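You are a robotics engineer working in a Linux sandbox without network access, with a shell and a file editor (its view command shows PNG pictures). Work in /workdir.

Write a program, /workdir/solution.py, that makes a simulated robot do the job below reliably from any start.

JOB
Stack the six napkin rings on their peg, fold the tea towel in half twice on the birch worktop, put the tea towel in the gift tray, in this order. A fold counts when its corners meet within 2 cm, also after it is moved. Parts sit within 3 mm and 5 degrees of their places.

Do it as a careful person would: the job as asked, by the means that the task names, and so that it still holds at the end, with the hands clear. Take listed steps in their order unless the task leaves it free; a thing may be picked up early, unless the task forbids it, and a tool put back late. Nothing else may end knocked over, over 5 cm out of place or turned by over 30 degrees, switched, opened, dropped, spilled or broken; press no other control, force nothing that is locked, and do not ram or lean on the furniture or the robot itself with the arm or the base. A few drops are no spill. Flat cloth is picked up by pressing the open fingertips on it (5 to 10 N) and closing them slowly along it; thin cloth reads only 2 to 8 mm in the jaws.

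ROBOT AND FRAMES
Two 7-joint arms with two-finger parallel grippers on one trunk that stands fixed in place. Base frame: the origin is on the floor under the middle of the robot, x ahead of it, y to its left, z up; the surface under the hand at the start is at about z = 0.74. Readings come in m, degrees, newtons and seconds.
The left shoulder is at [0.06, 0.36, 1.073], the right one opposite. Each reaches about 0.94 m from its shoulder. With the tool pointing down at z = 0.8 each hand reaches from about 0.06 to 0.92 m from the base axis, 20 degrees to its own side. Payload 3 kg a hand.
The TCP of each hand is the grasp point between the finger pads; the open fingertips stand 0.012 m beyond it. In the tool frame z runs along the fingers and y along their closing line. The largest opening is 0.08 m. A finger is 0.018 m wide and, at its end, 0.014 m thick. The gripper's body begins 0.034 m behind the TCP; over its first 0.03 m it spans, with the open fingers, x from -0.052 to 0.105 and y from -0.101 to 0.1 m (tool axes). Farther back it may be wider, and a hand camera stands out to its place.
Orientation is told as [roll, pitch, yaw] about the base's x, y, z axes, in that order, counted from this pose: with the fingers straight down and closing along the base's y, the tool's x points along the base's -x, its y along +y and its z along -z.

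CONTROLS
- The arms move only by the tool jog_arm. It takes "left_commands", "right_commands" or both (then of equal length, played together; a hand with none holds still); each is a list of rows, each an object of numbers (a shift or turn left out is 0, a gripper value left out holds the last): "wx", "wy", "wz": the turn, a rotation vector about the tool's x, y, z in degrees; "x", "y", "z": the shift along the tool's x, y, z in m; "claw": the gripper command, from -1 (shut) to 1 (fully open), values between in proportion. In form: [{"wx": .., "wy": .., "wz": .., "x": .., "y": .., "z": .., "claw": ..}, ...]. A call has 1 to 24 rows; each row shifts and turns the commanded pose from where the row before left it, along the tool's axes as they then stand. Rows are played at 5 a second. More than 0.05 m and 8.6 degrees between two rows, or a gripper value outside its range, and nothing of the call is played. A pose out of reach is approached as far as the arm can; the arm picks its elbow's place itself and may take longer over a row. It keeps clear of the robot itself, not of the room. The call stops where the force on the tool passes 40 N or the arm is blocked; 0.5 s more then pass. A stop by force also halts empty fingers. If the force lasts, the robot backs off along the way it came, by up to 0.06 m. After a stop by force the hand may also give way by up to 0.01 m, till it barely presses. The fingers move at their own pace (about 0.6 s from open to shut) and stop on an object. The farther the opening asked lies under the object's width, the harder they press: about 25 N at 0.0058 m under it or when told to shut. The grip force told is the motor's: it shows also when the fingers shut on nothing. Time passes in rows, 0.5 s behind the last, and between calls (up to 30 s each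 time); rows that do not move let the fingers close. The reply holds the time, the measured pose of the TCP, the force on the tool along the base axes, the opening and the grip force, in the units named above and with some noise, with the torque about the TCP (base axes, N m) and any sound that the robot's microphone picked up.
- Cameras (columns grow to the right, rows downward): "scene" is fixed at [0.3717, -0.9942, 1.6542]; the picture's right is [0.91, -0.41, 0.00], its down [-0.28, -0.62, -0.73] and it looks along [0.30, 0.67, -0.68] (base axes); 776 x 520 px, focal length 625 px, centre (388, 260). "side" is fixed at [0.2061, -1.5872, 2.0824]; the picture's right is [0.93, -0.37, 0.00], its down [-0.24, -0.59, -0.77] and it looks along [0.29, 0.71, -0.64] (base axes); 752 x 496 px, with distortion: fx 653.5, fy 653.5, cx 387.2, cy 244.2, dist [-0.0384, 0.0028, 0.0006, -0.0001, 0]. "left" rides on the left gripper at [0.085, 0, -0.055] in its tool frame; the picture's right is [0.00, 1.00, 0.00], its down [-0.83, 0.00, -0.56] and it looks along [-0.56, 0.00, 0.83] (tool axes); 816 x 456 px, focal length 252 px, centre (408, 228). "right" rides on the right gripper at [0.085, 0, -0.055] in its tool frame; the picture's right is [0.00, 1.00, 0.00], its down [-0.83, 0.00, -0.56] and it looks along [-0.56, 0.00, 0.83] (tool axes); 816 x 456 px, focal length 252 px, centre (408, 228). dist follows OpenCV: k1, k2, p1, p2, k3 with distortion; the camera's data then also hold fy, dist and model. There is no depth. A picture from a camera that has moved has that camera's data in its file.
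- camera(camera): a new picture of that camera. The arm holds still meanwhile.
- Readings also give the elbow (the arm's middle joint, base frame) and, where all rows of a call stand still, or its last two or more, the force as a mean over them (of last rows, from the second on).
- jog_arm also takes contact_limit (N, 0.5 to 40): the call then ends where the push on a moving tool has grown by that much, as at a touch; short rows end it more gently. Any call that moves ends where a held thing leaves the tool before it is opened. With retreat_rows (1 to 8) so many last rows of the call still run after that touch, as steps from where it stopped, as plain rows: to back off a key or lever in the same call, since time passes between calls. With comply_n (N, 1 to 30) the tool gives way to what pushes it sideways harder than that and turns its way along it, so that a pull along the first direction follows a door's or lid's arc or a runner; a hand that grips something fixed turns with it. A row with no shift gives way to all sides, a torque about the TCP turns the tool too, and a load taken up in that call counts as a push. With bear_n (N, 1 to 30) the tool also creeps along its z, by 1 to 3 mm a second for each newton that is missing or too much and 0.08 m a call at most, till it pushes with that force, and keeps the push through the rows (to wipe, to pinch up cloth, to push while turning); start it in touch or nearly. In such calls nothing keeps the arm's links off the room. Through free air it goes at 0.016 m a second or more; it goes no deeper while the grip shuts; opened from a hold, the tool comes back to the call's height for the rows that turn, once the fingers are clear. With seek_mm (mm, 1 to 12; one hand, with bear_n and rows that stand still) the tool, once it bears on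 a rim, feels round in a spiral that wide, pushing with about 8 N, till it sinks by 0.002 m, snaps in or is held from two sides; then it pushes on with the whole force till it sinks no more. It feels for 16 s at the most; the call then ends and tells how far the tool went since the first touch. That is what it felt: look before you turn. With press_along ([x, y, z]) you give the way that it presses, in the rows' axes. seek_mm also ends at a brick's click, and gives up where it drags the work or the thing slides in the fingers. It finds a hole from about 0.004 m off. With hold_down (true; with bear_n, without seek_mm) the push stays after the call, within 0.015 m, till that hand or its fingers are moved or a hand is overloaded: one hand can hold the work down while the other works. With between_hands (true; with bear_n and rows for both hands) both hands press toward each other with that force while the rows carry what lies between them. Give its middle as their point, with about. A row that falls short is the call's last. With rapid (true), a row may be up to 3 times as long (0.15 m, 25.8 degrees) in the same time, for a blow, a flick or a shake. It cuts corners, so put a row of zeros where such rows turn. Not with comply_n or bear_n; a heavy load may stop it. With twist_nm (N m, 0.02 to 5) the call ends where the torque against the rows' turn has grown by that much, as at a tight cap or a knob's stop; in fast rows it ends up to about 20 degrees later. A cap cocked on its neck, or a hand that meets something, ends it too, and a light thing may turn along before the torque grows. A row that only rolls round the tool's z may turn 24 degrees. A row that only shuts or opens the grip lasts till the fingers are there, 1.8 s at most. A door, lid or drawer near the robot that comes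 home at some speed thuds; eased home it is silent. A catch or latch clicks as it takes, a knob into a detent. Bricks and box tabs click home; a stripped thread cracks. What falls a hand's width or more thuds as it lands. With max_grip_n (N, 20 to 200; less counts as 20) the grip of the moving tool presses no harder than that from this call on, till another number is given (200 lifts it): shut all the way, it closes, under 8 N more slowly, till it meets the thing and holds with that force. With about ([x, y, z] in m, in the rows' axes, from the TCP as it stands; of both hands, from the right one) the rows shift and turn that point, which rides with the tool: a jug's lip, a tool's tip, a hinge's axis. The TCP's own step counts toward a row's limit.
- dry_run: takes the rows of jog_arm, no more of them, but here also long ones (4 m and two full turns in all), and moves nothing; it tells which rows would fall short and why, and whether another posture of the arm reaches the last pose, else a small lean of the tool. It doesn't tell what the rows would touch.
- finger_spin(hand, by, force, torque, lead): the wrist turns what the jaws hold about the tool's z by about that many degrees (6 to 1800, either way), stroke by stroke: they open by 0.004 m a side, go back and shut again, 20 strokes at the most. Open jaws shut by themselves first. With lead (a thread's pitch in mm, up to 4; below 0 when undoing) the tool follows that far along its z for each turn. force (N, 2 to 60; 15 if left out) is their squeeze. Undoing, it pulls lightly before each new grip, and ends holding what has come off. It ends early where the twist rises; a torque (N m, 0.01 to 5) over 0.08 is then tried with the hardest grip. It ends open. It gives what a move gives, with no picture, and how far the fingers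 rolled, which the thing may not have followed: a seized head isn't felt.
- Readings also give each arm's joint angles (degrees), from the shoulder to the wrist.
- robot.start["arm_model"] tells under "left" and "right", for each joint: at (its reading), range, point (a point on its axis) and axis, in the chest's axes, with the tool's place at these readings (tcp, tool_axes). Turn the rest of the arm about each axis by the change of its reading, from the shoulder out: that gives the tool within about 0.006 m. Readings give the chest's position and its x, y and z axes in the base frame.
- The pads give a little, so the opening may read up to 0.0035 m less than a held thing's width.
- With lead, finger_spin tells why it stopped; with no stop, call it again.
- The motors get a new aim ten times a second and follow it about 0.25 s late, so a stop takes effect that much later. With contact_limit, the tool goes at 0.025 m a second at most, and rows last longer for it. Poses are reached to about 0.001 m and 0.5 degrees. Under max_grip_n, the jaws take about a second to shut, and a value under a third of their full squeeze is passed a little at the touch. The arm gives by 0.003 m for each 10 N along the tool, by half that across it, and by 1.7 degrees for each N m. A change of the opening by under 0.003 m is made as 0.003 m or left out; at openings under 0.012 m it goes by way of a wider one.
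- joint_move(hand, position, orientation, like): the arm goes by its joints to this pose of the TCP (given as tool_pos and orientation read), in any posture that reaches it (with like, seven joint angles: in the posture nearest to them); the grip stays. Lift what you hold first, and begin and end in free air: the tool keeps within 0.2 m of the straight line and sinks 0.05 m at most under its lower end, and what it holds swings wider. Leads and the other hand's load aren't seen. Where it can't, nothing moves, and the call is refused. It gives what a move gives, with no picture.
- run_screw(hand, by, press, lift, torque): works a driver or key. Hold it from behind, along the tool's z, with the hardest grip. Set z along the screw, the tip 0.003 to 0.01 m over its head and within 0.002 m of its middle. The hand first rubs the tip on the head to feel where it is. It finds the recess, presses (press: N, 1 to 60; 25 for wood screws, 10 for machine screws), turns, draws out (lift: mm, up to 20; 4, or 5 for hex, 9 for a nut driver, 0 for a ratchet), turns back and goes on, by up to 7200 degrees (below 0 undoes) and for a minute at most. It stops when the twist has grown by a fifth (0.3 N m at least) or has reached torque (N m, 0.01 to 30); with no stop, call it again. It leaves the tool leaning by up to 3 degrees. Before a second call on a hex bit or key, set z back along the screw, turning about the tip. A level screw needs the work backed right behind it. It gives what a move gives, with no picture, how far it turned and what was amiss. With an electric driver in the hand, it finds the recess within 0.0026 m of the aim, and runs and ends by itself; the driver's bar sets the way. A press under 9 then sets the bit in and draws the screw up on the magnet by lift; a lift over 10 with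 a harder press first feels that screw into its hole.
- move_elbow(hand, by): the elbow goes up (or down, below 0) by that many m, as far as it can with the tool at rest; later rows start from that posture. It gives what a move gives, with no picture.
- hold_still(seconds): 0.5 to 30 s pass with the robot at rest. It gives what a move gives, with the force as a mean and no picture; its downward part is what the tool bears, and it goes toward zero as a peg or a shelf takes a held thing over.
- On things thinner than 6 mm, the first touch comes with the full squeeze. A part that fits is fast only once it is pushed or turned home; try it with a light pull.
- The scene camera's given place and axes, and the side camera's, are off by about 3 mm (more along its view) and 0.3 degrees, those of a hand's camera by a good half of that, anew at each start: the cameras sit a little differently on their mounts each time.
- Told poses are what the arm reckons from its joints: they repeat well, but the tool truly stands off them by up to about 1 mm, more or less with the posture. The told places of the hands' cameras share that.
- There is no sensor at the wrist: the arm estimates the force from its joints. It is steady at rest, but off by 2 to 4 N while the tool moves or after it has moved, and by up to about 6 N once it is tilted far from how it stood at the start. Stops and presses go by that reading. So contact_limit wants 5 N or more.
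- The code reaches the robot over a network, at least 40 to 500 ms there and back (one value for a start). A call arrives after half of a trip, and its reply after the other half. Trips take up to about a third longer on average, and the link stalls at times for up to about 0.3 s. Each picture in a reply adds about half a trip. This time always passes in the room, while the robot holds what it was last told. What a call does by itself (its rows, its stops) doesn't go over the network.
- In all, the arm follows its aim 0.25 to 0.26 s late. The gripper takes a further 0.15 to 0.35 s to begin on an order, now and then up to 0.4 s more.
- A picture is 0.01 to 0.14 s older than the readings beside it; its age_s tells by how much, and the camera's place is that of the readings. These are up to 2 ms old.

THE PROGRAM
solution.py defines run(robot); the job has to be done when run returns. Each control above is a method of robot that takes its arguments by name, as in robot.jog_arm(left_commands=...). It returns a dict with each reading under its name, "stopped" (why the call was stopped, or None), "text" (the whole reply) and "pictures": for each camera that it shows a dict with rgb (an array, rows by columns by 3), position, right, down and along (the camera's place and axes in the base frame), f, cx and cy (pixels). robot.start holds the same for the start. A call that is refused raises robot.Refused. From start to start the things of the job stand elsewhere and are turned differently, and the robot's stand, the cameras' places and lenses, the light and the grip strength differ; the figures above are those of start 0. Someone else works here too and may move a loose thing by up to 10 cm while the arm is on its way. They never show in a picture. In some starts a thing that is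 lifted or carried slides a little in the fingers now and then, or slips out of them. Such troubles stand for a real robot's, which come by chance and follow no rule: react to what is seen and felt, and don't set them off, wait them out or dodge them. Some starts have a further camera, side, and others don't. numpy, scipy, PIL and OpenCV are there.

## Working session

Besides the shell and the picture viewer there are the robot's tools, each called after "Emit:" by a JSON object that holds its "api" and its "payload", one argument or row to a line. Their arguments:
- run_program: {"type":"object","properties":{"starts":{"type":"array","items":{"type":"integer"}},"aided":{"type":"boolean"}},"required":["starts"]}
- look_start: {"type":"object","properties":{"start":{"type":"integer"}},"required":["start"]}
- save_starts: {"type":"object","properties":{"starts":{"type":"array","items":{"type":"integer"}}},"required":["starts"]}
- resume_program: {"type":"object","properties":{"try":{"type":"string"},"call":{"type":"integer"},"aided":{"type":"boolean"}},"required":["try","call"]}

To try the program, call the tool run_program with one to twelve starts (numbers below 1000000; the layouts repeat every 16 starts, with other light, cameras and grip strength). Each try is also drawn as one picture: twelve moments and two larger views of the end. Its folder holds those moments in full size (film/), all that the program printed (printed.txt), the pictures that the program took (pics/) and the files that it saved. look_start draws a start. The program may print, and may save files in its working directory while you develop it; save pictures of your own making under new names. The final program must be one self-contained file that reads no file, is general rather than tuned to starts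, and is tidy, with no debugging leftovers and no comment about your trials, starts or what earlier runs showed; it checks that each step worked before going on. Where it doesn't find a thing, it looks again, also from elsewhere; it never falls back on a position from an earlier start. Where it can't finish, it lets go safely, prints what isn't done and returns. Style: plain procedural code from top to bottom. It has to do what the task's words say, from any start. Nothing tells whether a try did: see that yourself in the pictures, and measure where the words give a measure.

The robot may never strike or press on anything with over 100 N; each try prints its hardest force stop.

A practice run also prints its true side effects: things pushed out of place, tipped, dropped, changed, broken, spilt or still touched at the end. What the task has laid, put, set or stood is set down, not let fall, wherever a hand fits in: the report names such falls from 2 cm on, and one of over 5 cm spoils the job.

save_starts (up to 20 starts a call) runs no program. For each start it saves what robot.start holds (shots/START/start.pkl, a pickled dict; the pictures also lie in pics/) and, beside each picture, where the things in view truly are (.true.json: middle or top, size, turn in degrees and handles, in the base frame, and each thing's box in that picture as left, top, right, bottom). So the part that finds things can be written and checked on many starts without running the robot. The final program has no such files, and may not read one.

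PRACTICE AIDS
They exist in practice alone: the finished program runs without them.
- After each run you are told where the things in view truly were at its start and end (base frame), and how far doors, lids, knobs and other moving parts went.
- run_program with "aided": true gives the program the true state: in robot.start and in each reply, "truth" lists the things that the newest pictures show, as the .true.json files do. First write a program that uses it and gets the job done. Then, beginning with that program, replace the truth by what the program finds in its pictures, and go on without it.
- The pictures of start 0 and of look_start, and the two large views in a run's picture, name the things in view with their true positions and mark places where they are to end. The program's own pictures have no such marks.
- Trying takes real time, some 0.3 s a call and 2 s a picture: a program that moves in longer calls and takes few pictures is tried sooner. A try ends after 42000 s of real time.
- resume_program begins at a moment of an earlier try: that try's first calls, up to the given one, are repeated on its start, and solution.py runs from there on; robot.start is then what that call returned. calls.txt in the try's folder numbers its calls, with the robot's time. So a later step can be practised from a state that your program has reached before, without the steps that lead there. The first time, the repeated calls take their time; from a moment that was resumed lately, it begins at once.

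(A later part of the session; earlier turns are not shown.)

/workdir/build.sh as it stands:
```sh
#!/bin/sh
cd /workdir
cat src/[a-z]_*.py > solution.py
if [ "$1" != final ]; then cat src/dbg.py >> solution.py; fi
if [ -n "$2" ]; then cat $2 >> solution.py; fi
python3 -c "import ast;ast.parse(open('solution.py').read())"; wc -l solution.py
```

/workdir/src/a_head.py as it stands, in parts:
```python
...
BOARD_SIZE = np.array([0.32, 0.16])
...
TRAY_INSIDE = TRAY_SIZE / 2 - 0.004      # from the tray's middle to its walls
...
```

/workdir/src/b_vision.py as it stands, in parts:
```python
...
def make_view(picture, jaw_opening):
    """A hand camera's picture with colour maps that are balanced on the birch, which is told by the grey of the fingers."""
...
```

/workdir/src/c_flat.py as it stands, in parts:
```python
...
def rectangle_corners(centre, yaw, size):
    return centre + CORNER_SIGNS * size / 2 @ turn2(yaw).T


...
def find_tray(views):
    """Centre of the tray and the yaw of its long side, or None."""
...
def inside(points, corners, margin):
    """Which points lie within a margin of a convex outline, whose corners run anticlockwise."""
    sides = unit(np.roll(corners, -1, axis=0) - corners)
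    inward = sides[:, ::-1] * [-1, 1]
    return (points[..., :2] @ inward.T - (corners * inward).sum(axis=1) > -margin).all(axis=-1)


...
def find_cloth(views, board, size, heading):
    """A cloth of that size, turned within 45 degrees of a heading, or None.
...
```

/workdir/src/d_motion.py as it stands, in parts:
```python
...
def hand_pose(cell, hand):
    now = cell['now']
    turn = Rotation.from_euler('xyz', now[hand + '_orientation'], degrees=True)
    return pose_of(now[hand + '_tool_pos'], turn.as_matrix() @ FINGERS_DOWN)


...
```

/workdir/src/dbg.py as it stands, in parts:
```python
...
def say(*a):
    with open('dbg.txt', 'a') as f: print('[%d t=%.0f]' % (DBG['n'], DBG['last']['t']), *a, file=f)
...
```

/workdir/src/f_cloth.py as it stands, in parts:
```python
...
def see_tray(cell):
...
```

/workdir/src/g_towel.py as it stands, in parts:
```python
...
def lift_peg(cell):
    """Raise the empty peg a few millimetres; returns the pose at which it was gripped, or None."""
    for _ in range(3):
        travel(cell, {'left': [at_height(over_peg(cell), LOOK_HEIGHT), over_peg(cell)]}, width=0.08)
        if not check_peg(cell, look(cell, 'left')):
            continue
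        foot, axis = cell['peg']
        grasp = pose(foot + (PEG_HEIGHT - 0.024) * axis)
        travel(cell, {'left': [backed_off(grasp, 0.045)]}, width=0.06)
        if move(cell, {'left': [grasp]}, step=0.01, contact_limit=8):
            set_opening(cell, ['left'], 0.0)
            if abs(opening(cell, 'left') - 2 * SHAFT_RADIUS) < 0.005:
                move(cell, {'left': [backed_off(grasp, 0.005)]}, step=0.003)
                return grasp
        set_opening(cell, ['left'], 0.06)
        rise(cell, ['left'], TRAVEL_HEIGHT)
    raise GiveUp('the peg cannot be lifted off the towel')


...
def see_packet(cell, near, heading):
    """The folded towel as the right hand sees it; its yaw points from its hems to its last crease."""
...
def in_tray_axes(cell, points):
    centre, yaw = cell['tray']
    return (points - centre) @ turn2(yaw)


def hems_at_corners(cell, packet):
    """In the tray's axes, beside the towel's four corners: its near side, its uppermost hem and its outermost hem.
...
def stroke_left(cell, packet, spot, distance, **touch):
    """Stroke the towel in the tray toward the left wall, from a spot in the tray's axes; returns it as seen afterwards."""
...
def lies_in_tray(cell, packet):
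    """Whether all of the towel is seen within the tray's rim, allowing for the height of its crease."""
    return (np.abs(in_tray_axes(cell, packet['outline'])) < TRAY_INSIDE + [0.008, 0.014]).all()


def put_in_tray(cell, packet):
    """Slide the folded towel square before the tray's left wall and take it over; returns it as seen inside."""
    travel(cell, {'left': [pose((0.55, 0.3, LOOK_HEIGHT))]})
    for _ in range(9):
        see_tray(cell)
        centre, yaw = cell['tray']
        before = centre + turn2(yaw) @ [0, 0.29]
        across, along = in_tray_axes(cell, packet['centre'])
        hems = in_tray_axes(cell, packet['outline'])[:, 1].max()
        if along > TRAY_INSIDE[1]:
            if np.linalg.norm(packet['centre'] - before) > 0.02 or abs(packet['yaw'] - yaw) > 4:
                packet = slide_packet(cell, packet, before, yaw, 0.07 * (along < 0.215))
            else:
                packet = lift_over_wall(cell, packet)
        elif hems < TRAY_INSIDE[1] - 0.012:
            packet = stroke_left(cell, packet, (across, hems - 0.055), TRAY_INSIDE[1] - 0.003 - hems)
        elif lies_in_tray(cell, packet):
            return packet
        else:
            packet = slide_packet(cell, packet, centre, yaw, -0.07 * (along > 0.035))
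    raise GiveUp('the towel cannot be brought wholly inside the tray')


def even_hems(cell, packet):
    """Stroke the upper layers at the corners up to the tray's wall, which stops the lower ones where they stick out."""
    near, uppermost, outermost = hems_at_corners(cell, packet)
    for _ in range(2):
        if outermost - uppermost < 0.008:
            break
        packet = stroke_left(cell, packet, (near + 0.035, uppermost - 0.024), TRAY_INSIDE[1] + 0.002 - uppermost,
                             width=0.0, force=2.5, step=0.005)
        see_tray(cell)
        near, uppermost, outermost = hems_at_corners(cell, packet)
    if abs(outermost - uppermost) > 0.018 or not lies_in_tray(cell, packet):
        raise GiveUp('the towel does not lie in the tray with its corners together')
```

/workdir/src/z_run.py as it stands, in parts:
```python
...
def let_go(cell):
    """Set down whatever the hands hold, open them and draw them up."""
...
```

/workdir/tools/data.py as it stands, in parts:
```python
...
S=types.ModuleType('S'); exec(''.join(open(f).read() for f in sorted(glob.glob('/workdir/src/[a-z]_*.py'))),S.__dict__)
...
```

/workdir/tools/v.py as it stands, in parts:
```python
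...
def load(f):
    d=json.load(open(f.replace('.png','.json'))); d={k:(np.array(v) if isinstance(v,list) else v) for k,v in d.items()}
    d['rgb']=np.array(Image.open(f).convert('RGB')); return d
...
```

View /workdir/view/m1513.png

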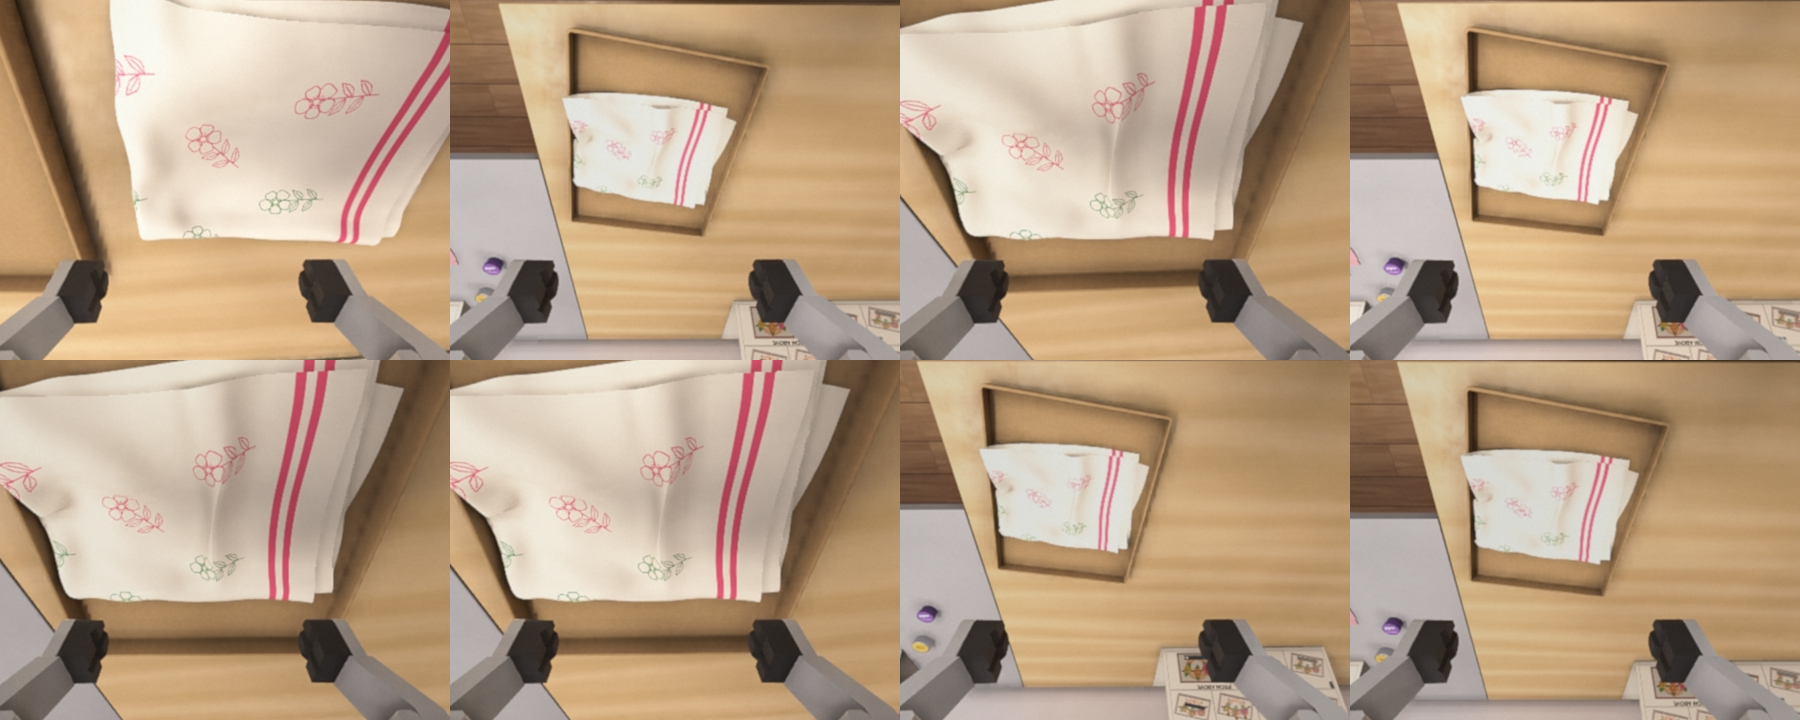

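```bash
cd /workdir; cat > /tmp/a.py <<'E'
import sys; sys.path.insert(0,'tools')
from data import *
run='runs/066_start1513/pics/'
def view(n):
    p=V.load(run+'%03d_right.png'%n)
    return p
print(open('src/b_vision.py').read()[:200])
E
grep -n "^def look" -A40 src/*.py | head -90; cat src/c_flat.py; cat tools/v.py | head -30
```

```text
src/d_motion.py:123:def look(cell, hand):
src/d_motion.py-124-    """A new view from a hand's camera, whose place is corrected by where it sees its own open fingers."""
src/d_motion.py-125-    picture = cell['robot'].camera(camera=hand)['pictures'][hand]
src/d_motion.py-126-    errors = cell['mount'][hand]
src/d_motion.py-127-    if opening(cell, hand) > 0.0795:
src/d_motion.py-128-        error = mount_error(picture)
src/d_motion.py-129-        errors += [] if error is None else [error]
src/d_motion.py-130-    view = make_view(picture, opening(cell, hand))
src/d_motion.py-131-    if errors:
src/d_motion.py-132-        view['position'] = view['position'] + np.median(errors, axis=0) @ [view['right'], view['down'], view['along']]
src/d_motion.py-133-    return view
src/d_motion.py-134-
src/d_motion.py-135-
src/d_motion.py-136-def rise(cell, hands, height):
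src/d_motion.py-137-    """Draw hands back along their fingers until they are at least that high."""
src/d_motion.py-138-    poses = {hand: hand_pose(cell, hand) for hand in hands}
src/d_motion.py-139-    paths = {hand: [backed_off(now, (height - now[2]) / -axes_of(now)[2, 2])]
src/d_motion.py-140-             for hand, now in poses.items() if now[2] < height - 0.005}
src/d_motion.py-141-    if paths:
src/d_motion.py-142-        travel(cell, paths)
src/d_motion.py-143-
src/d_motion.py-144-
src/d_motion.py-145-def straighten(cell):
src/d_motion.py-146-    """Bring the left elbow upright again if it has wandered aside, from where it would swing toward the wall."""
src/d_motion.py-147-    joints = cell['now']['left_joint angles']
src/d_motion.py-148-    if abs(joints[0] - joints[2]) > 25:
src/d_motion.py-149-        rise(cell, ['left'], UPRIGHT_PLACE[2])
src/d_motion.py-150-        cell['now'] = cell['robot'].joint_move(hand='left', position=UPRIGHT_PLACE, orientation=[0.0, 0.0, 0.0],
src/d_motion.py-151-                                               like=UPRIGHT_JOINTS)
src/d_motion.py-152-
src/d_motion.py-153-
--
src/e_rings.py:171:def look_in_hand(cell, held):
src/e_rings.py-172-    """A view, and the ring's centre and axis in the hand as it shows them (None if it does not)."""
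src/e_rings.py-173-    view, now = look(cell, 'left'), hand_pose(cell, 'left')
src/e_rings.py-174-    axes = axes_of(now)
src/e_rings.py-175-    centre, axis, quality = fit_held_ring(view, now[:3] + axes @ held[0], axes @ held[1], axes)
src/e_rings.py-176-    return view, ((centre - now[:3]) @ axes, axis @ axes) if quality > 0.6 else None
src/e_rings.py-177-
src/e_rings.py-178-
src/e_rings.py-179-def over_peg(cell):
src/e_rings.py-180-    """The upright pose from which the left camera sees the whole peg past a held ring."""
src/e_rings.py-181-    return pose(with_height(cell['peg'][0] + [0.015, 0, 0], TRAVEL_HEIGHT + 0.005))
src/e_rings.py-182-
src/e_rings.py-183-
src/e_rings.py-184-def check_peg(cell, view):
src/e_rings.py-185-    """Measure the peg anew; returns False if it is no longer where it was."""
src/e_rings.py-186-    foot, axis, quality = fit_peg([view], *cell['peg'], cell['stacked'], 0.003)
src/e_rings.py-187-    if quality > 0.7:
src/e_rings.py-188-        cell['peg'] = foot, axis
src/e_rings.py-189-        return True
src/e_rings.py-190-    cell['peg'] = find_peg([view], *RING_AREA, cell['stacked']) or cell['peg']
src/e_rings.py-191-    return False
src/e_rings.py-192-
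src/e_rings.py-193-
src/e_rings.py-194-def peg_in_place(cell):
src/e_rings.py-195-    """Whether a new view shows the peg where it was measured."""
src/e_rings.py-196-    foot, _, quality = fit_peg([look(cell, 'left')], *cell['peg'], cell['stacked'], 0.002)
src/e_rings.py-197-    return quality > 0.55 and np.linalg.norm(foot - cell['peg'][0]) < 0.006
src/e_rings.py-198-
src/e_rings.py-199-
src/e_rings.py-200-def threading_pose(cell, held, height):
src/e_rings.py-201-    """The pose that holds the ring on the peg's axis with its middle that high above the peg's foot."""
src/e_rings.py-202-    foot, axis = cell['peg']
src/e_rings.py-203-    axes = swing(FINGERS_DOWN @ held[1], axis) @ FINGERS_DOWN
src/e_rings.py-204-    return pose_of(foot + height * axis - axes @ held[0], axes)
src/e_rings.py-205-
src/e_rings.py-206-
src/e_rings.py-207-def thread_ring(cell, held):
src/e_rings.py-208-    """Bring the held ring over the peg, lower it as far as the hand can follow, and let it go there."""
src/e_rings.py-209-    above = PEG_HEIGHT + RING_HEIGHT / 2 + 0.008
src/e_rings.py-210-    for attempt in range(6):
src/e_rings.py-211-        if not holds_ring(cell):
--
src/f_cloth.py:14:def look_down(cell, centre):
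src/f_cloth.py-15-    """Views from both hands, side by side over a place."""
src/f_cloth.py-16-    rise(cell, HANDS, TRAVEL_HEIGHT)
src/f_cloth.py-17-    straighten(cell)
src/f_cloth.py-18-    middle = with_height(np.clip(centre - [0.085, 0], [0.42, -0.12], [0.66, 0.14]), LOOK_HEIGHT)
src/f_cloth.py-19-    goal = abreast(middle, 0.15, 0.0, (0.0, 0.0))
src/f_cloth.py-20-    parted = {hand: at_height(hand_pose(cell, hand), LOOK_HEIGHT) for hand in HANDS}
src/f_cloth.py-21-    gap = max(0.3 - (parted['left'][1] - parted['right'][1]), 0.0)
src/f_cloth.py-22-    parted['left'][1] += gap / 2
src/f_cloth.py-23-    parted['right'][1] -= gap / 2
src/f_cloth.py-24-    travel(cell, {hand: [parted[hand], goal[hand]] for hand in HANDS}, width=0.08)
src/f_cloth.py-25-    return [look(cell, hand) for hand in HANDS]
src/f_cloth.py-26-
src/f_cloth.py-27-
src/f_cloth.py-28-def see_cloth(cell, near, size, tolerance, heading=0.0):
src/f_cloth.py-29-    """The towel, expected at that size near a place; looks from elsewhere if its corners do not fit the size."""
# ---------------------------------------------------------------- finding the flat things

WORK_AREA = (0.2, -0.75), (1.0, 0.75)
CORNER_SIGNS = np.array([[-1, -1], [1, -1], [1, 1], [-1, 1]])       # near right, then anticlockwise


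def birch_map(view):
    return (np.abs(view['red']) < 0.08) & (view['pale'] < 0.13) & (view['light'] > -0.4)


def board_map(view):
    return (view['pale'] > 0.2) & (view['light'] < 0.0) & (view['red'] < 0.15)


def cloth_map(view):
    """One for the white cloth and its stripes, falling to zero for the worktop."""
    return np.clip(np.maximum(view['pale'] / 0.28, view['red'] / 0.35), 0, 1)


def rim_map(view):
    """Where wood or card is darker than the wood or card around it, as at the tray's walls."""
    brown = (view['pale'] < 0.15) & (view['red'] < 0.2)
    closed = cv2.morphologyEx(np.where(brown, np.minimum(view['light'], 0.1), -2), cv2.MORPH_CLOSE, np.ones((41, 41), np.uint8))
    return np.clip((closed - view['light']) / 0.35, 0, 1) * brown


def from_above(views, grid, make_map, unseen, agreed=False):
    """A map at the places of a grid: its mean over the views that see the place, or the least of them."""
    values = []
    for view in views:
        pixels = project(view, grid)
        values.append(np.ma.array(sample(make_map(view).astype(np.float32), pixels), mask=~in_sight(view, pixels)))
    values = np.ma.stack(values)
    return (values.min(axis=0) if agreed else values.mean(axis=0)).filled(unseen).astype(np.float32)


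def worktop_edge(views, axis):
    """The x of the worktop's near edge (axis 0) or the y of its left edge, where the wall stands (axis 1), or None."""
    grid = plane_grid((0.1, 0.0), (0.8, 0.95), 0.005, TOP)
    birch = from_above(views, grid, birch_map, np.nan)
    known, birch = ~np.isnan(birch), np.nan_to_num(birch)
    inward = (1, -1)[axis]
    step = (np.roll(birch, -2 * inward, axis) - np.roll(birch, 2 * inward, axis)) * np.roll(known, -2, axis) * np.roll(known, 2, axis)
    profile = ndimage.uniform_filter1d(step.sum(axis=1 - axis), 4)[4:-4]
    strong = np.flatnonzero((profile == ndimage.maximum_filter1d(profile, 9)) & (profile > 0.6 * profile.max()))
    return grid[0, 0, axis] + 0.005 * (4 + strong[::inward][0]) if profile.max() > 15 else None


def match_rectangle(values, grid, size, yaws, bands, allowed=True):
    """Centre, yaw and score of the rectangle that fits a map best.

    Each band (inner margin, outer margin, weight) adds the map's mean between two outlines.
    """
    step = grid[1, 0, 0] - grid[0, 0, 0]
    half = int((np.hypot(*size) / 2 + 0.05) / step)
    offsets = np.moveaxis(np.mgrid[-half:half + 1, -half:half + 1], 0, -1) * step
    best = None, None, -np.inf
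    for yaw in yaws:
        outside = (np.abs(offsets @ turn2(yaw)) - np.asarray(size) / 2).max(axis=-1)
        masks = [np.clip(0.5 + np.minimum(outside - inner, outer - outside) / step, 0, 1) for inner, outer, _ in bands]
        kernel = sum(band[2] * mask / mask.sum() for band, mask in zip(bands, masks))
        score = np.where(allowed, cv2.filter2D(values, -1, kernel, borderType=cv2.BORDER_CONSTANT), -np.inf)
        if score.max() > best[2]:
            best = grid[np.unravel_index(score.argmax(), score.shape)][:2], float(yaw), float(score.max())
    return best


def rectangle_corners(centre, yaw, size):
    return centre + CORNER_SIGNS * size / 2 @ turn2(yaw).T


def find_board(views, peg_foot):
    """The corners of the ring board at the peg, or None."""
    grid = plane_grid(*WORK_AREA, 0.005, BOARD_TOP)
    values = from_above(views, grid, board_map, 0.0) - from_above(views, grid, birch_map, 0.0)
    centre, yaw, score = match_rectangle(values, grid, BOARD_SIZE, range(-90, 90, 5), [(-1, 0, 0.5), (0, 0.03, -0.5)],
                                         allowed=np.linalg.norm(grid - peg_foot, axis=2) < 0.22)
    return rectangle_corners(centre, yaw, BOARD_SIZE) if score > 0.25 else None


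def find_tray(views):
    """Centre of the tray and the yaw of its long side, or None."""
    grid = plane_grid(*WORK_AREA, 0.004, TOP + TRAY_HEIGHT / 2)
    bands = [(-0.01, 0.006, 1.0), (-0.05, -0.02, -1.0)]
    centre, yaw, score = match_rectangle(from_above(views, grid, rim_map, 0.0), grid, TRAY_SIZE, range(-90, 90, 2), bands)
    if score < 0.25:
        return None
    grid = plane_grid(centre - 0.19, centre + 0.19, 0.001, TOP + TRAY_HEIGHT)
    light = from_above(views, grid, lambda view: np.clip(view['light'], -1, 0.1), 0.0)
    bright_rim = [(-0.008, -0.004, -0.6), (-0.004, 0.0, 1.0), (0.0, 0.004, -0.4)]
    return match_rectangle(light, grid, TRAY_SIZE, yaw + np.arange(-3, 3.1, 0.5), bright_rim,
                           allowed=np.linalg.norm(grid[..., :2] - centre, axis=2) < 0.012)[:2]


def inside(points, corners, margin):
    """Which points lie within a margin of a convex outline, whose corners run anticlockwise."""
    sides = unit(np.roll(corners, -1, axis=0) - corners)
    inward = sides[:, ::-1] * [-1, 1]
    return (points[..., :2] @ inward.T - (corners * inward).sum(axis=1) > -margin).all(axis=-1)


def cloth_from_above(views, grid, board, unseen):
    """The cloth map without glare, which differs between views, and without the board, which is darker."""
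    on_board = inside(grid, board, 0.02) * from_above(views, grid, board_map, 0.0)
    return from_above(views, grid, cloth_map, unseen, agreed=True) * (1 - on_board)


def cloth_outline(views, board, centre, yaw, size):
    """The outline of the cloth that lies about a rectangle, as points on the worktop."""
    reach = np.hypot(*size) / 2 + 0.05
    grid = plane_grid(centre - reach, centre + reach, 0.001, TOP + 0.002)
    near = inside(grid, rectangle_corners(centre, yaw, size), 0.04)
    cloth = cloth_from_above(views, grid, board, 0.0)
    mask = ndimage.binary_fill_holes((cloth > 0.55) & near).astype(np.uint8)
    contours = cv2.findContours(cv2.morphologyEx(mask, cv2.MORPH_OPEN, np.ones((3, 3), np.uint8)),
                                cv2.RETR_EXTERNAL, cv2.CHAIN_APPROX_NONE)[0]
    if not contours:
        return None
    columns, rows = max(contours, key=cv2.contourArea)[:, 0].T
    return grid[rows, columns, :2]


def outline_corners(points, yaw):
    """The four points of an outline that stand out farthest along the diagonals."""
    along = points @ turn2(yaw) @ CORNER_SIGNS.T
    weights = np.exp((along - along.max(axis=0)) / 0.0007)
    return weights.T @ points / weights.sum(axis=0)[:, None] + 0.001 * CORNER_SIGNS @ turn2(yaw).T


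def fit_rectangle(corners, size):
    """Centre and yaw of the rectangle through four corners, or the best three, and how far it misses them."""
    model = CORNER_SIGNS * size / 2
    fits = []
    for chosen in ([0, 1, 2, 3], *map(list, itertools.combinations(range(4), 3))):
        seen, own = corners[chosen], model[chosen]
        cross = (own - own.mean(axis=0)).T @ (seen - seen.mean(axis=0))
        yaw = np.degrees(np.arctan2(cross[0, 1] - cross[1, 0], np.trace(cross)))
        centre = seen.mean(axis=0) - turn2(yaw) @ own.mean(axis=0)
        fits.append((centre, yaw, np.linalg.norm(rectangle_corners(centre, yaw, size)[chosen] - seen, axis=1).max()))
    return fits[0] if fits[0][2] < 0.004 else min(fits, key=lambda fit: fit[2])


def find_cloth(views, board, size, heading):
    """A cloth of that size, turned within 45 degrees of a heading, or None.

    Gives its centre, yaw, outline and corners, and how far the corners miss the size.
    """
    grid = plane_grid(*WORK_AREA, 0.005, TOP + 0.002)
    values = 2 * cloth_from_above(views, grid, board, 0.5) - 1
    centre, yaw, score = match_rectangle(values, grid, size, heading + np.arange(-45, 46, 3), [(-1, 0, 0.5), (0, 0.03, -0.5)],
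                                         allowed=grid[..., 0] < 0.84)
    points = cloth_outline(views, board, centre, yaw, size) if score > 0.5 else None
    if points is None:
        return None
    corners = outline_corners(points, yaw)
    fitted_centre, fitted_yaw, miss = fit_rectangle(corners, size)
    if miss < 0.012:
        centre, yaw = fitted_centre, fitted_yaw
    else:
        corners = corners if miss < 0.03 else rectangle_corners(centre, yaw, size)
    return {'centre': centre, 'yaw': yaw, 'outline': points, 'corners': corners, 'miss': miss}


def edges_at(offsets, axis, across, band):
    """Where an outline, given as offsets from its middle, crosses a line along an axis: the low and the high place."""
    along = offsets[np.abs(offsets[:, 1 - axis] - across) < band, axis]
    if not ((along < 0).any() and (along > 0).any()):
        raise GiveUp('the towel does not lie flat')
    return np.array([np.median(along[along < 0]), np.median(along[along > 0])])


def bare_share(views, corners):
    """How much of what is seen well inside a cloth's corners shows the bare worktop."""
    grid = plane_grid(corners.min(axis=0), corners.max(axis=0), 0.003, TOP + 0.002)
    birch = from_above(views, grid, birch_map, np.nan)
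    seen = inside(grid, corners, -0.02) & ~np.isnan(birch)
    bare = ndimage.binary_opening(seen & (np.nan_to_num(birch) > 0.4), np.ones((3, 3)))
    return bare.sum() / max(seen.sum(), 1)


import numpy as np, cv2, json, pickle, glob
from PIL import Image
def load(f):
    d=json.load(open(f.replace('.png','.json'))); d={k:(np.array(v) if isinstance(v,list) else v) for k,v in d.items()}
    d['rgb']=np.array(Image.open(f).convert('RGB')); return d
def proj(p,X):
    X=np.asarray(X,float)-p['position']; z=X@p['along']
    return np.stack([p['cx']+p['f']*(X@p['right'])/z,p['cy']+p['f']*(X@p['down'])/z],-1)
def circ(c,r,z,n=60):
    a=np.linspace(0,2*np.pi,n); return np.c_[c[0]+r*np.cos(a),c[1]+r*np.sin(a),np.full(n,z)]
def zoom(p,box,k,curves=(),cols=None):
    x0,y0,x1,y1=box; im=cv2.resize(p['rgb'][y0:y1,x0:x1],None,fx=k,fy=k,interpolation=cv2.INTER_CUBIC)
    for i,c in enumerate(curves):
        q=(proj(p,c)-[x0,y0])*k-0.5
        for u in q: cv2.circle(im,(int(round(u[0])),int(round(u[1]))),1,(0,255,0) if cols is None else cols[i],-1)
    return im
```

```bash
cd /workdir; cat > /tmp/a.py <<'E'
import sys; sys.path.insert(0,'tools')
from data import *
import glob,os
def vw(f): return S.make_view(V.load(f),0.08)
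board=S.rectangle_corners(np.array([.5,.45]),0,S.BOARD_SIZE)
def ints(v): return np.round(np.asarray(v)*1000).astype(int).tolist()
print(S.TRAY_INSIDE,S.TRAY_SIZE,S.TRAY_HEIGHT,S.PACKET_SIZE)
for run in sys.argv[1:]:
  print(run)
  fs=sorted(glob.glob(f'runs/{run}/pics/*_right.png'))[-26:]
  cell={'tray':None,'board':board}
  for f in fs:
    v=vw(f); z=v['position'][2]
    if z>1.12 and abs(v['position'][1]+.38)<.01:
        t=S.find_tray([v]); cell['tray']=t
        if t: print('  ',os.path.basename(f),'tray',ints(t[0]),t[1])
    elif 1.09<z<1.12 and cell['tray']:
        p=S.find_cloth([v],board,S.PACKET_SIZE,cell['tray'][1])
        if not p: continue
        p['view']=v; o=S.in_tray_axes(cell,p['outline'])
        try: h=ints(S.hems_at_corners(cell,p))
        except Exception as e: h=None
        print('  ',os.path.basename(f),'c',ints(S.in_tray_axes(cell,p['centre'])),'yaw %.1f'%(p['yaw']-cell['tray'][1]),'min',ints(o.min(0)),'max',ints(o.max(0)),'hems',h,S.lies_in_tray(cell,p))
E
python3 /tmp/a.py 066_start1513 066_start1512 066_start1514 066_start1515 066_start1516 066_start1517 066_start1518 066_start1519 066_start1520 066_start1521 066_start1522 066_start1523
```

```text
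[0.146 0.121] [0.3  0.25] 0.025 [0.168 0.23 ]
066_start1513
   251_right.png tray [540, -429] -9.0
   269_right.png c [5, -2] yaw -1.8 min [-90, -139] max [101, 116] hems [-88, 88, 115] False
   271_right.png tray [540, -429] -9.0
   282_right.png c [1, 0] yaw -0.6 min [-95, -139] max [94, 118] hems [-94, 89, 116] False
   284_right.png tray [540, -429] -9.0
   294_right.png c [1, 0] yaw -0.5 min [-95, -139] max [94, 118] hems [-94, 89, 116] False
   297_right.png tray [540, -429] -9.0
   307_right.png c [0, 0] yaw -0.4 min [-96, -139] max [93, 118] hems [-95, 89, 116] False
   309_right.png tray [540, -429] -9.0
   320_right.png c [1, 1] yaw -0.2 min [-96, -139] max [94, 119] hems [-95, 89, 116] False
   322_right.png tray [539, -429] -9.0
   332_right.png c [3, 1] yaw -0.3 min [-94, -139] max [95, 120] hems [-93, 90, 117] False
   335_right.png tray [540, -429] -9.0
   345_right.png c [2, 1] yaw -0.1 min [-95, -140] max [95, 119] hems [-94, 89, 116] False
   347_right.png tray [540, -429] -9.0
   358_right.png c [0, 1] yaw 0.2 min [-97, -139] max [93, 121] hems [-96, 89, 116] False
066_start1512
   011_right.png tray [482, -334] 9.0
   182_right.png tray [482, -335] 9.0
   243_right.png tray [482, -334] 9.0
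   254_right.png c [8, 286] yaw -2.9 min [-89, 166] max [102, 408] hems [-87, 402, 405] False
   256_right.png tray [482, -335] 9.0
   274_right.png c [-1, -21] yaw 6.6 min [-99, -145] max [99, 113] hems [-98, 92, 94] False
   276_right.png tray [481, -335] 9.0
   287_right.png c [2, 1] yaw 1.4 min [-89, -119] max [103, 125] hems [-88, 118, 122] True
   289_right.png tray [482, -334] 9.0
066_start1514
   011_right.png tray [502, -347] -6.0
   164_right.png tray [502, -347] -6.0
   226_right.png tray [502, -347] -6.0
   237_right.png c [-3, 289] yaw -1.3 min [-95, 169] max [94, 410] hems [-91, 401, 406] False
   239_right.png tray [502, -347] -6.0
   258_right.png c [10, -2] yaw -3.9 min [-86, -123] max [111, 119] hems [-79, 105, 117] True
   261_right.png tray [502, -347] -6.0
   271_right.png c [3, 3] yaw -6.0 min [-92, -123] max [109, 126] hems [-82, 122, 126] True
   273_right.png tray [502, -347] -6.0
066_start1515
   010_right.png tray [556, -472] 5.5
   176_right.png tray [557, -472] 5.5
   242_right.png tray [556, -472] 5.5
   253_right.png c [2, 293] yaw -0.1 min [-95, 169] max [96, 415] hems [-90, 406, 411] False
   255_right.png tray [556, -471] 5.5
   274_right.png c [-4, -28] yaw 6.6 min [-102, -138] max [101, 98] hems [-101, 74, 77] False
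   276_right.png tray [557, -472] 5.5
   286_right.png c [-5, -7] yaw 4.6 min [-103, -126] max [97, 121] hems [-102, 97, 101] True
   288_right.png tray [556, -472] 5.5
066_start1516
   011_right.png tray [517, -338] -8.0
   185_right.png tray [517, -338] -8.0
   247_right.png tray [517, -338] -8.0
   258_right.png c [3, 290] yaw -0.3 min [-88, 169] max [101, 409] hems [-86, 400, 408] False
   260_right.png tray [517, -338] -8.0
   278_right.png c [7, 0] yaw -1.3 min [-85, -120] max [110, 122] hems [-80, 101, 121] True
   280_right.png tray [517, -338] -8.0
   291_right.png c [2, 9] yaw -4.6 min [-94, -111] max [110, 130] hems [-82, 122, 129] True
   293_right.png tray [517, -334] -8.0
066_start1517
   011_right.png tray [534, -431] 6.0
   179_right.png tray [534, -431] 6.0
   241_right.png tray [534, -431] 6.0
   252_right.png c [2, 288] yaw -0.5 min [-88, 168] max [96, 407] hems [-86, 398, 405] False
   254_right.png tray [534, -431] 6.0
   272_right.png c [-9, -3] yaw 6.1 min [-105, -117] max [92, 123] hems [-103, 98, 105] True
   274_right.png tray [534, -431] 6.0
066_start1518
   011_right.png tray [568, -486] 5.0
   162_right.png tray [567, -487] 5.0
   226_right.png tray [568, -486] 5.0
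   238_right.png c [-2, 289] yaw -0.7 min [-95, 168] max [94, 412] hems [-92, 402, 406] False
   240_right.png tray [568, -486] 5.0
   258_right.png c [-2, 1] yaw 4.3 min [-98, -126] max [93, 124] hems [-97, 106, 114] True
   260_right.png tray [568, -486] 5.0
066_start1519
   011_right.png tray [480, -414] -2.0
   172_right.png tray [480, -414] -2.0
   235_right.png tray [480, -414] -2.0
   246_right.png c [-4, 289] yaw -1.0 min [-95, 169] max [92, 413] hems [-91, 401, 406] False
   249_right.png tray [480, -414] -2.0
   267_right.png c [-3, -8] yaw 1.0 min [-96, -127] max [89, 118] hems [-94, 97, 110] True
   269_right.png tray [480, -414] -2.0
   280_right.png c [-9, 5] yaw -1.9 min [-101, -114] max [89, 126] hems [-96, 121, 125] True
   282_right.png tray [479, -413] -2.0
066_start1520
   010_right.png tray [571, -410] -1.0
   168_right.png tray [571, -409] -1.0
   233_right.png tray [571, -410] -1.0
   244_right.png c [1, 289] yaw -0.4 min [-90, 168] max [98, 411] hems [-88, 400, 405] False
   246_right.png tray [571, -410] -1.0
   264_right.png c [2, -27] yaw 1.6 min [-90, -150] max [101, 93] hems [-89, 79, 84] False
   266_right.png tray [571, -409] -1.0
   277_right.png c [6, -3] yaw 3.0 min [-89, -122] max [97, 117] hems [-88, 102, 107] True
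   279_right.png tray [571, -409] -1.0
066_start1521
   011_right.png tray [478, -489] -11.0
   185_right.png tray [478, -489] -11.0
   248_right.png tray [478, -489] -11.0
   260_right.png c [-1, 290] yaw -0.5 min [-92, 170] max [96, 416] hems [-90, 401, 408] False
   262_right.png tray [478, -489] -11.0
   280_right.png c [7, -10] yaw -1.8 min [-87, -130] max [108, 115] hems [-83, 101, 114] True
   282_right.png tray [478, -489] -11.0
   293_right.png c [1, 2] yaw -4.2 min [-94, -120] max [107, 127] hems [-85, 121, 126] True
   295_right.png tray [478, -489] -11.0
066_start1522
   011_right.png tray [512, -493] -1.5
   181_right.png tray [512, -493] -1.5
   243_right.png tray [512, -493] -1.5
   255_right.png c [1, 289] yaw -0.7 min [-90, 167] max [99, 415] hems [-88, 400, 409] False
   257_right.png tray [512, -493] -1.5
   275_right.png c [4, 0] yaw -1.1 min [-88, -119] max [105, 124] hems [-86, 102, 124] True
   277_right.png tray [512, -493] -1.5
   288_right.png c [1, 6] yaw -2.8 min [-92, -115] max [106, 128] hems [-87, 121, 127] True
   290_right.png tray [511, -489] -1.5
066_start1523
   011_right.png tray [612, -446] -5.0
   171_right.png tray [612, -447] -5.0
   233_right.png tray [612, -447] -5.0
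   244_right.png c [-4, 290] yaw -1.3 min [-96, 169] max [94, 411] hems [-91, 402, 407] False
   246_right.png tray [612, -447] -5.0
   264_right.png c [6, -5] yaw 3.0 min [-94, -129] max [94, 112] hems [-92, 92, 105] True
   266_right.png tray [612, -447] -5.0
   277_right.png c [-5, 6] yaw -1.5 min [-100, -114] max [93, 126] hems [-95, 120, 125] True
   279_right.png tray [612, -445] -5.0
```

```bash
cd /workdir; python3 - <<'E'
p='src/g_towel.py'; s=open(p).read()
s=s.replace('''        elif lies_in_tray(cell, packet):
            return packet
        else:''','''        elif lies_in_tray(cell, packet) or (np.hypot(across, along) < 0.01 and abs(packet['yaw'] - yaw) < 3):
            return packet
        else:''')
s=s.replace('''    """Slide the folded towel square before the tray's left wall and take it over; returns it as seen inside."""''','''    """Slide the folded towel square before the tray's left wall and take it over; returns it as seen inside or centred."""''')
s=s.replace('''        if outermost - uppermost < 0.008:
            break''','''        if outermost - uppermost < 0.008 and lies_in_tray(cell, packet):
            break''')
open(p,'w').write(s)
E
cat > exp/t1.py <<'E'
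def _cell(robot):
    return {'robot': robot, 'now': robot.start, 'mount': {'left': [], 'right': []}, 'wall': .59, 'near edge': .33, 'missed': [],
            'board': rectangle_corners(np.array([.5, .45]), 0, BOARD_SIZE), 'tray': None, 'peg': None, 'stacked': 6, 'rings': []}
def _run(robot):
    cell = _cell(robot)
    try:
        near = hand_pose(cell, 'right')[:2] + [0.09, 0]
        see_tray(cell)
        packet = see_packet(cell, near, cell['tray'][1])
        even_hems(cell, put_in_tray(cell, packet)); print('Done')
    except GiveUp as e: say('GiveUp:', e); let_go(cell)
E
./build.sh dbg exp/t1.py; diff old/src_066/g_towel.py src/g_towel.py
```

```text
1592 solution.py
234c234
<     """Slide the folded towel square before the tray's left wall and take it over; returns it as seen inside."""
---
>     """Slide the folded towel square before the tray's left wall and take it over; returns it as seen inside or centred."""
249c249
<         elif lies_in_tray(cell, packet):
---
>         elif lies_in_tray(cell, packet) or (np.hypot(across, along) < 0.01 and abs(packet['yaw'] - yaw) < 3):
260c260
<         if outermost - uppermost < 0.008:
---
>         if outermost - uppermost < 0.008 and lies_in_tray(cell, packet):
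```

Emit:
{"api": "resume_program", "payload": {
  "try": "066_start1513",
  "call": 227,
  "aided": true
}}

```text
start 1513: the program ran to its end; ended at 515 s after 19 calls; force stops 0; side effects: none; picture: runs/067_start1513/film.png
truly, at the start (base frame, m): napkin ring middle [0.656, 0.45, 0.754], turned -15.0 degrees; napkin ring middle [0.384, 0.433, 0.754], turned -39.0 degrees; napkin ring middle [0.414, 0.361, 0.758], turned -98.0 degrees; napkin ring middle [0.541, 0.346, 0.758], turned 7.0 degrees; napkin ring middle [0.407, 0.272, 0.756], turned 164.0 degrees; napkin ring middle [0.508, 0.265, 0.756], turned 85.0 degrees; tea towel middle [0.65, 0.077, 0.741], its own corners [[0.841, 0.295, 0.741], [0.506, 0.323, 0.75], [0.465, -0.134, 0.741], [0.8, -0.163, 0.741]], 100% lying open; birch worktop top [0.748, -0.01, 0.74], turned -90.0 degrees; gift tray top [0.538, -0.429, 0.744], turned -99.0 degrees; wooden peg middle [0.67, 0.355, 0.818], turned -90.0 degrees; ring board middle [0.553, 0.355, 0.744], turned -90.0 degrees
truly, at the end (base frame, m): napkin ring middle [0.668, 0.356, 0.774], turned 93.0 degrees; napkin ring middle [0.667, 0.356, 0.864], turned 17.0 degrees; napkin ring middle [0.668, 0.357, 0.828], turned -164.0 degrees; napkin ring middle [0.667, 0.356, 0.792], turned -26.0 degrees; napkin ring middle [0.669, 0.355, 0.846], turned -100.0 degrees; napkin ring middle [0.669, 0.356, 0.81], turned 69.0 degrees; tea towel middle [0.532, -0.415, 0.75], its own corners [[0.49, -0.299, 0.745], [0.482, -0.299, 0.763], [0.474, -0.299, 0.758], [0.475, -0.297, 0.758]], 26% lying open; birch worktop top [0.748, -0.01, 0.74], turned -90.0 degrees; gift tray top [0.538, -0.428, 0.744], turned -99.0 degrees; wooden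 peg middle [0.668, 0.356, 0.818], turned -90.0 degrees; ring board middle [0.553, 0.355, 0.744], turned -90.0 degrees; gift tray middle [0.538, -0.428, 0.752], turned -99.0 degrees
truly, parts that move: pink box inner wall turns from 90 (shut) to 0 (open) degrees: 0 at the start, 0 to 0 on the way, 0 at the end; pink box right front ear turns from 90 (shut) to 0 (open) degrees: -0 at the start, -0 to -0 on the way, -0 at the end; pink box wall top turns from 90 (shut) to 0 (open) degrees: -0 at the start, -0 to -0 on the way, -0 at the end
Done
```

```bash
cd /workdir; cat runs/067_start1513/dbg.txt; ls runs/067_start1513/pics
```

```text
[2 t=484] tray [539, -430] -9.0 [([0.538, -0.428, 0.744], -99.0)]
[4 t=487] packet [544, -433] yaw -11.3 miss 4 near [537, -432] -9
[7 t=491] tray [539, -430] -9.0 [([0.538, -0.428, 0.744], -99.0)]
[7 t=491] HEMS [-88, 88, 115] [-89, -139] [102, 116]
[7 t=491] REL hems long [-11, -1, 6, 6] side [17, -9, -7, -2] max 29 top 36
[7 t=491] IN hems y [114, 88, 90, 95] z [5, 10, 8, 6] tray [538, -428] -99.0
[7 t=491] STROKE [-53, 64] 35 3
[9 t=496] bare 0.000
[11 t=501] STOP jog_arm {'contact_limit': 12} stopped in row 4 (right hand): the force on the tool changed by as much as was asked; the commanded pose now lies on the row's line, as far along as the tool got [0.55, 0.3, 1.0806] [0.4, -0.9, 0.8] [0.4971, -0.3581, 0.7608] [-1.7, 0.1, 3.6]
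[11 t=501] SHORT {'right': [0.0, -0.0, -0.003, 0.1, -0.146, -0.28]} {'step': 0.01, 'contact_limit': 12} [9.5, -9.5, -2.4, 128.0, -0.3, 61.5, 7.0]
[17 t=512] packet [543, -422] yaw -10.9 miss 5 near [544, -433] -9
[19 t=514] tray [539, -430] -9.0 [([0.538, -0.428, 0.744], -99.0)]
[19 t=514] HEMS [-90, 122, 128] [-96, -109] [102, 129]
[19 t=514] REL hems long [-10, -2, 6, 5] side [1, 0, -1, 1] max 21 top 35
[19 t=514] IN hems y [120, 119, 117, 120] z [5, 23, 18, 18] tray [538, -428] -99.0
[19 t=514] REL end long [-10, -2, 6, 5] side [1, 0, -1, 1] max 21 top 35
[19 t=514] IN end y [120, 119, 117, 120] z [5, 23, 18, 18] tray [538, -428] -99.0
[19 t=514] end, real time 66.02453756332397
271_right.json
271_right.png
273_right.json
273_right.png
276_right.json
276_right.png
279_right.json
279_right.png
287_right.json
287_right.png
289_right.json
289_right.png
```

View /workdir/runs/067_start1513/film.png

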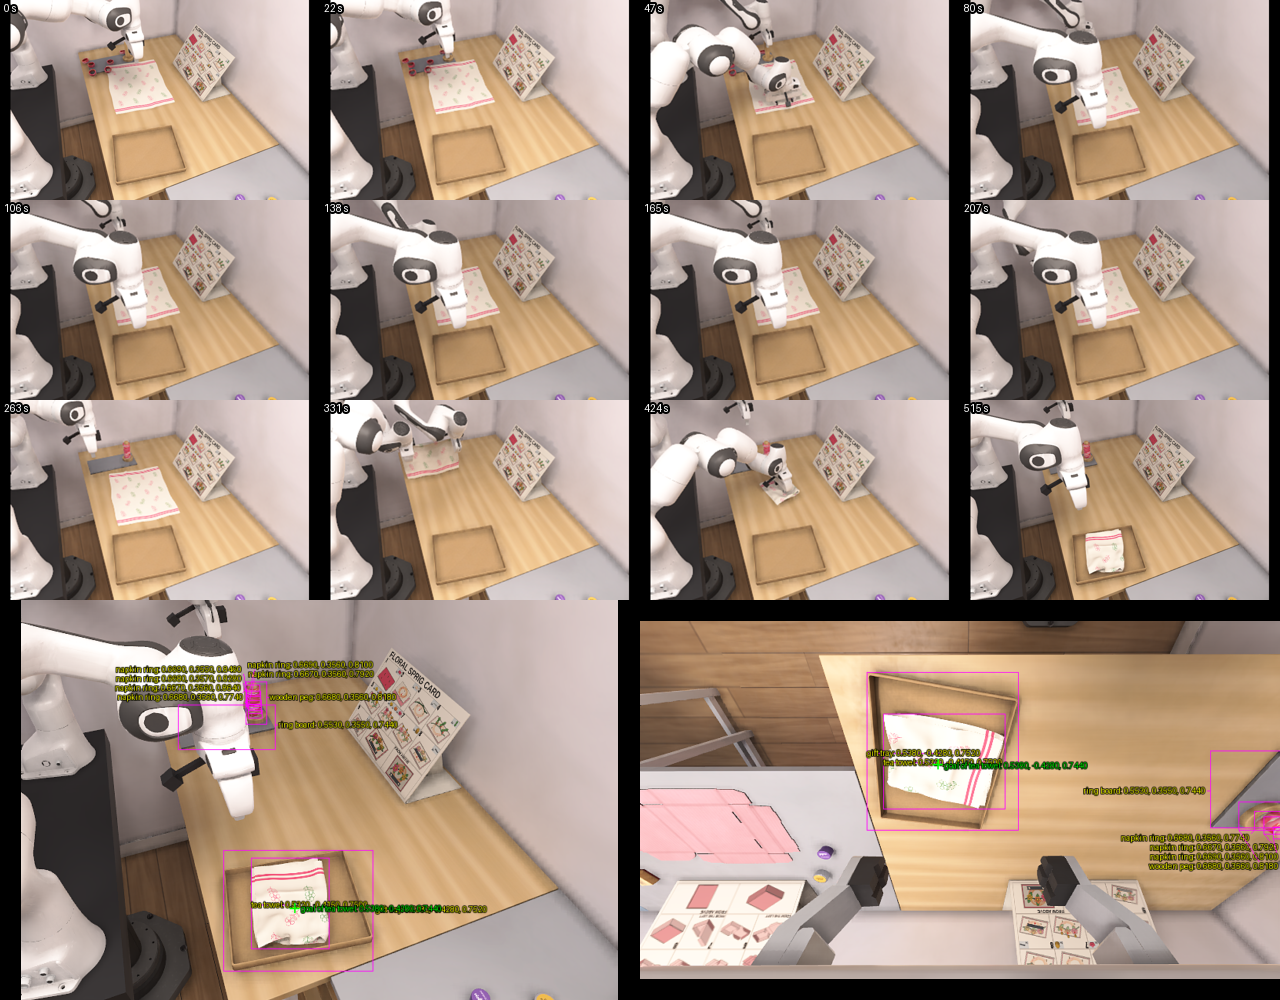

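```bash
cd /workdir; for f in $(grep -l "STROKE.* 3$" runs/0[4-6]*/dbg.txt); do echo "== $f"; grep -A30 -B3 "STROKE.* 3$" $f | grep -E "HEMS|IN hems|STROKE|REL hems" | sed 's/^\[[^]]*\] //; s/ tray .*//' | tr '\n' '|' | sed 's/REL hems //g; s/ top [0-9]*//g; s/side [^m]*//g'; echo; done | tail -90
```

```text
== runs/059_start1472/dbg.txt
HEMS [-96, 111, 120] [-99, -125] [92, 120]|long [-5, -5, 5, 4] max 14|IN hems y [119, 113, 108, 113] z [5, 10, 8, 7]|STROKE [-61, 87] 12 3|HEMS [-98, 119, 123] [-101, -122] [91, 124]|long [-5, -5, 6, 4] max 12|IN hems y [120, 120, 116, 119] z [5, 9, 8, 7]|
== runs/059_start1475/dbg.txt
HEMS [-60, 108, 120] [-85, -124] [132, 123]|long [-10, -3, 6, 7] max 19|IN hems y [121, 111, 111, 117] z [5, 10, 8, 7]|STROKE [-25, 84] 15 3|HEMS [-63, 120, 124] [-91, -124] [131, 125]|long [-11, -3, 5, 8] max 19|IN hems y [121, 120, 120, 120] z [5, 11, 8, 6]|
== runs/059_start1476/dbg.txt
HEMS [-86, 99, 109] [-87, -133] [103, 114]|long [-7, -4, 6, 5] max 19|IN hems y [108, 101, 96, 101] z [5, 10, 8, 7]|STROKE [-51, 75] 24 3|HEMS [-88, 121, 123] [-91, -117] [103, 124]|long [-6, -4, 6, 5] max 13|IN hems y [120, 120, 118, 119] z [5, 10, 7, 6]|
== runs/059_start1481/dbg.txt
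HEMS [-82, 102, 117] [-87, -119] [104, 118]|long [-5, -6, 5, 6] max 16|IN hems y [114, 102, 110, 111] z [5, 10, 8, 7]|STROKE [-47, 78] 21 3|HEMS [-82, 101, 116] [-87, -120] [105, 117]|long [-5, -6, 5, 6] max 16|IN hems y [114, 102, 110, 111] z [5, 10, 8, 7]|STROKE [-47, 77] 22 3|HEMS [-84, 121, 126] [-92, -113] [105, 126]|long [-5, -7, 5, 6] max 14|IN hems y [120, 121, 120, 121] z [5, 13, 12, 8]|
== runs/059_start1482/dbg.txt
HEMS [-83, 102, 114] [-86, -125] [101, 115]|long [-3, -4, 4, 4] max 12|IN hems y [112, 102, 104, 110] z [5, 10, 8, 7]|STROKE [-48, 78] 21 3|HEMS [-85, 119, 125] [-92, -116] [100, 126]|long [-4, -4, 3, 4] max 9|IN hems y [120, 120, 118, 119] z [5, 12, 10, 9]|
== runs/059_start1483/dbg.txt
HEMS [-99, 99, 116] [-100, -126] [91, 123]|long [-9, 1, 6, 3] max 22|IN hems y [115, 99, 99, 106] z [5, 10, 8, 7]|STROKE [-64, 75] 24 3|HEMS [-102, 120, 124] [-104, -115] [87, 126]|long [-9, 0, 6, 2] max 15|IN hems y [120, 120, 117, 120] z [5, 11, 9, 8]|
== runs/059_start1486/dbg.txt
HEMS [-83, 101, 121] [-86, -127] [103, 122]|long [-9, -2, 5, 6] max 21|IN hems y [120, 102, 105, 108] z [5, 10, 8, 6]|STROKE [-48, 77] 22 3|HEMS [-86, 119, 123] [-93, -116] [102, 124]|long [-9, -2, 5, 6] max 15|IN hems y [120, 120, 119, 121] z [5, 12, 8, 6]|
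== runs/067_start1513/dbg.txt
HEMS [-88, 88, 115] [-89, -139] [102, 116]|long [-11, -1, 6, 6] max 29|IN hems y [114, 88, 90, 95] z [5, 10, 8, 6]|STROKE [-53, 64] 35 3|HEMS [-90, 122, 128] [-96, -109] [102, 129]|long [-10, -2, 6, 5] max 21|IN hems y [120, 119, 117, 120] z [5, 23, 18, 18]|
```

```bash
cd /workdir; python3 - <<'E'
p='src/g_towel.py'; s=open(p).read()
s=s.replace('''    for _ in range(2):
        if outermost - uppermost < 0.008 and lies_in_tray(cell, packet):
            break
        packet = stroke_left(cell, packet, (near + 0.035, uppermost - 0.024), TRAY_INSIDE[1] + 0.002 - uppermost,
                             width=0.0, force=2.5, step=0.005)
''','''    for _ in range(3):
        if outermost - uppermost < 0.008 and lies_in_tray(cell, packet):
            break
        distance = min(TRAY_INSIDE[1] + 0.002 - uppermost, 0.024)
        packet = stroke_left(cell, packet, (near + 0.035, uppermost - 0.024), distance, width=0.0, force=2.5, step=0.005)
''')
open(p,'w').write(s)
E
./build.sh dbg exp/t1.py
```

```text
1592 solution.py
```

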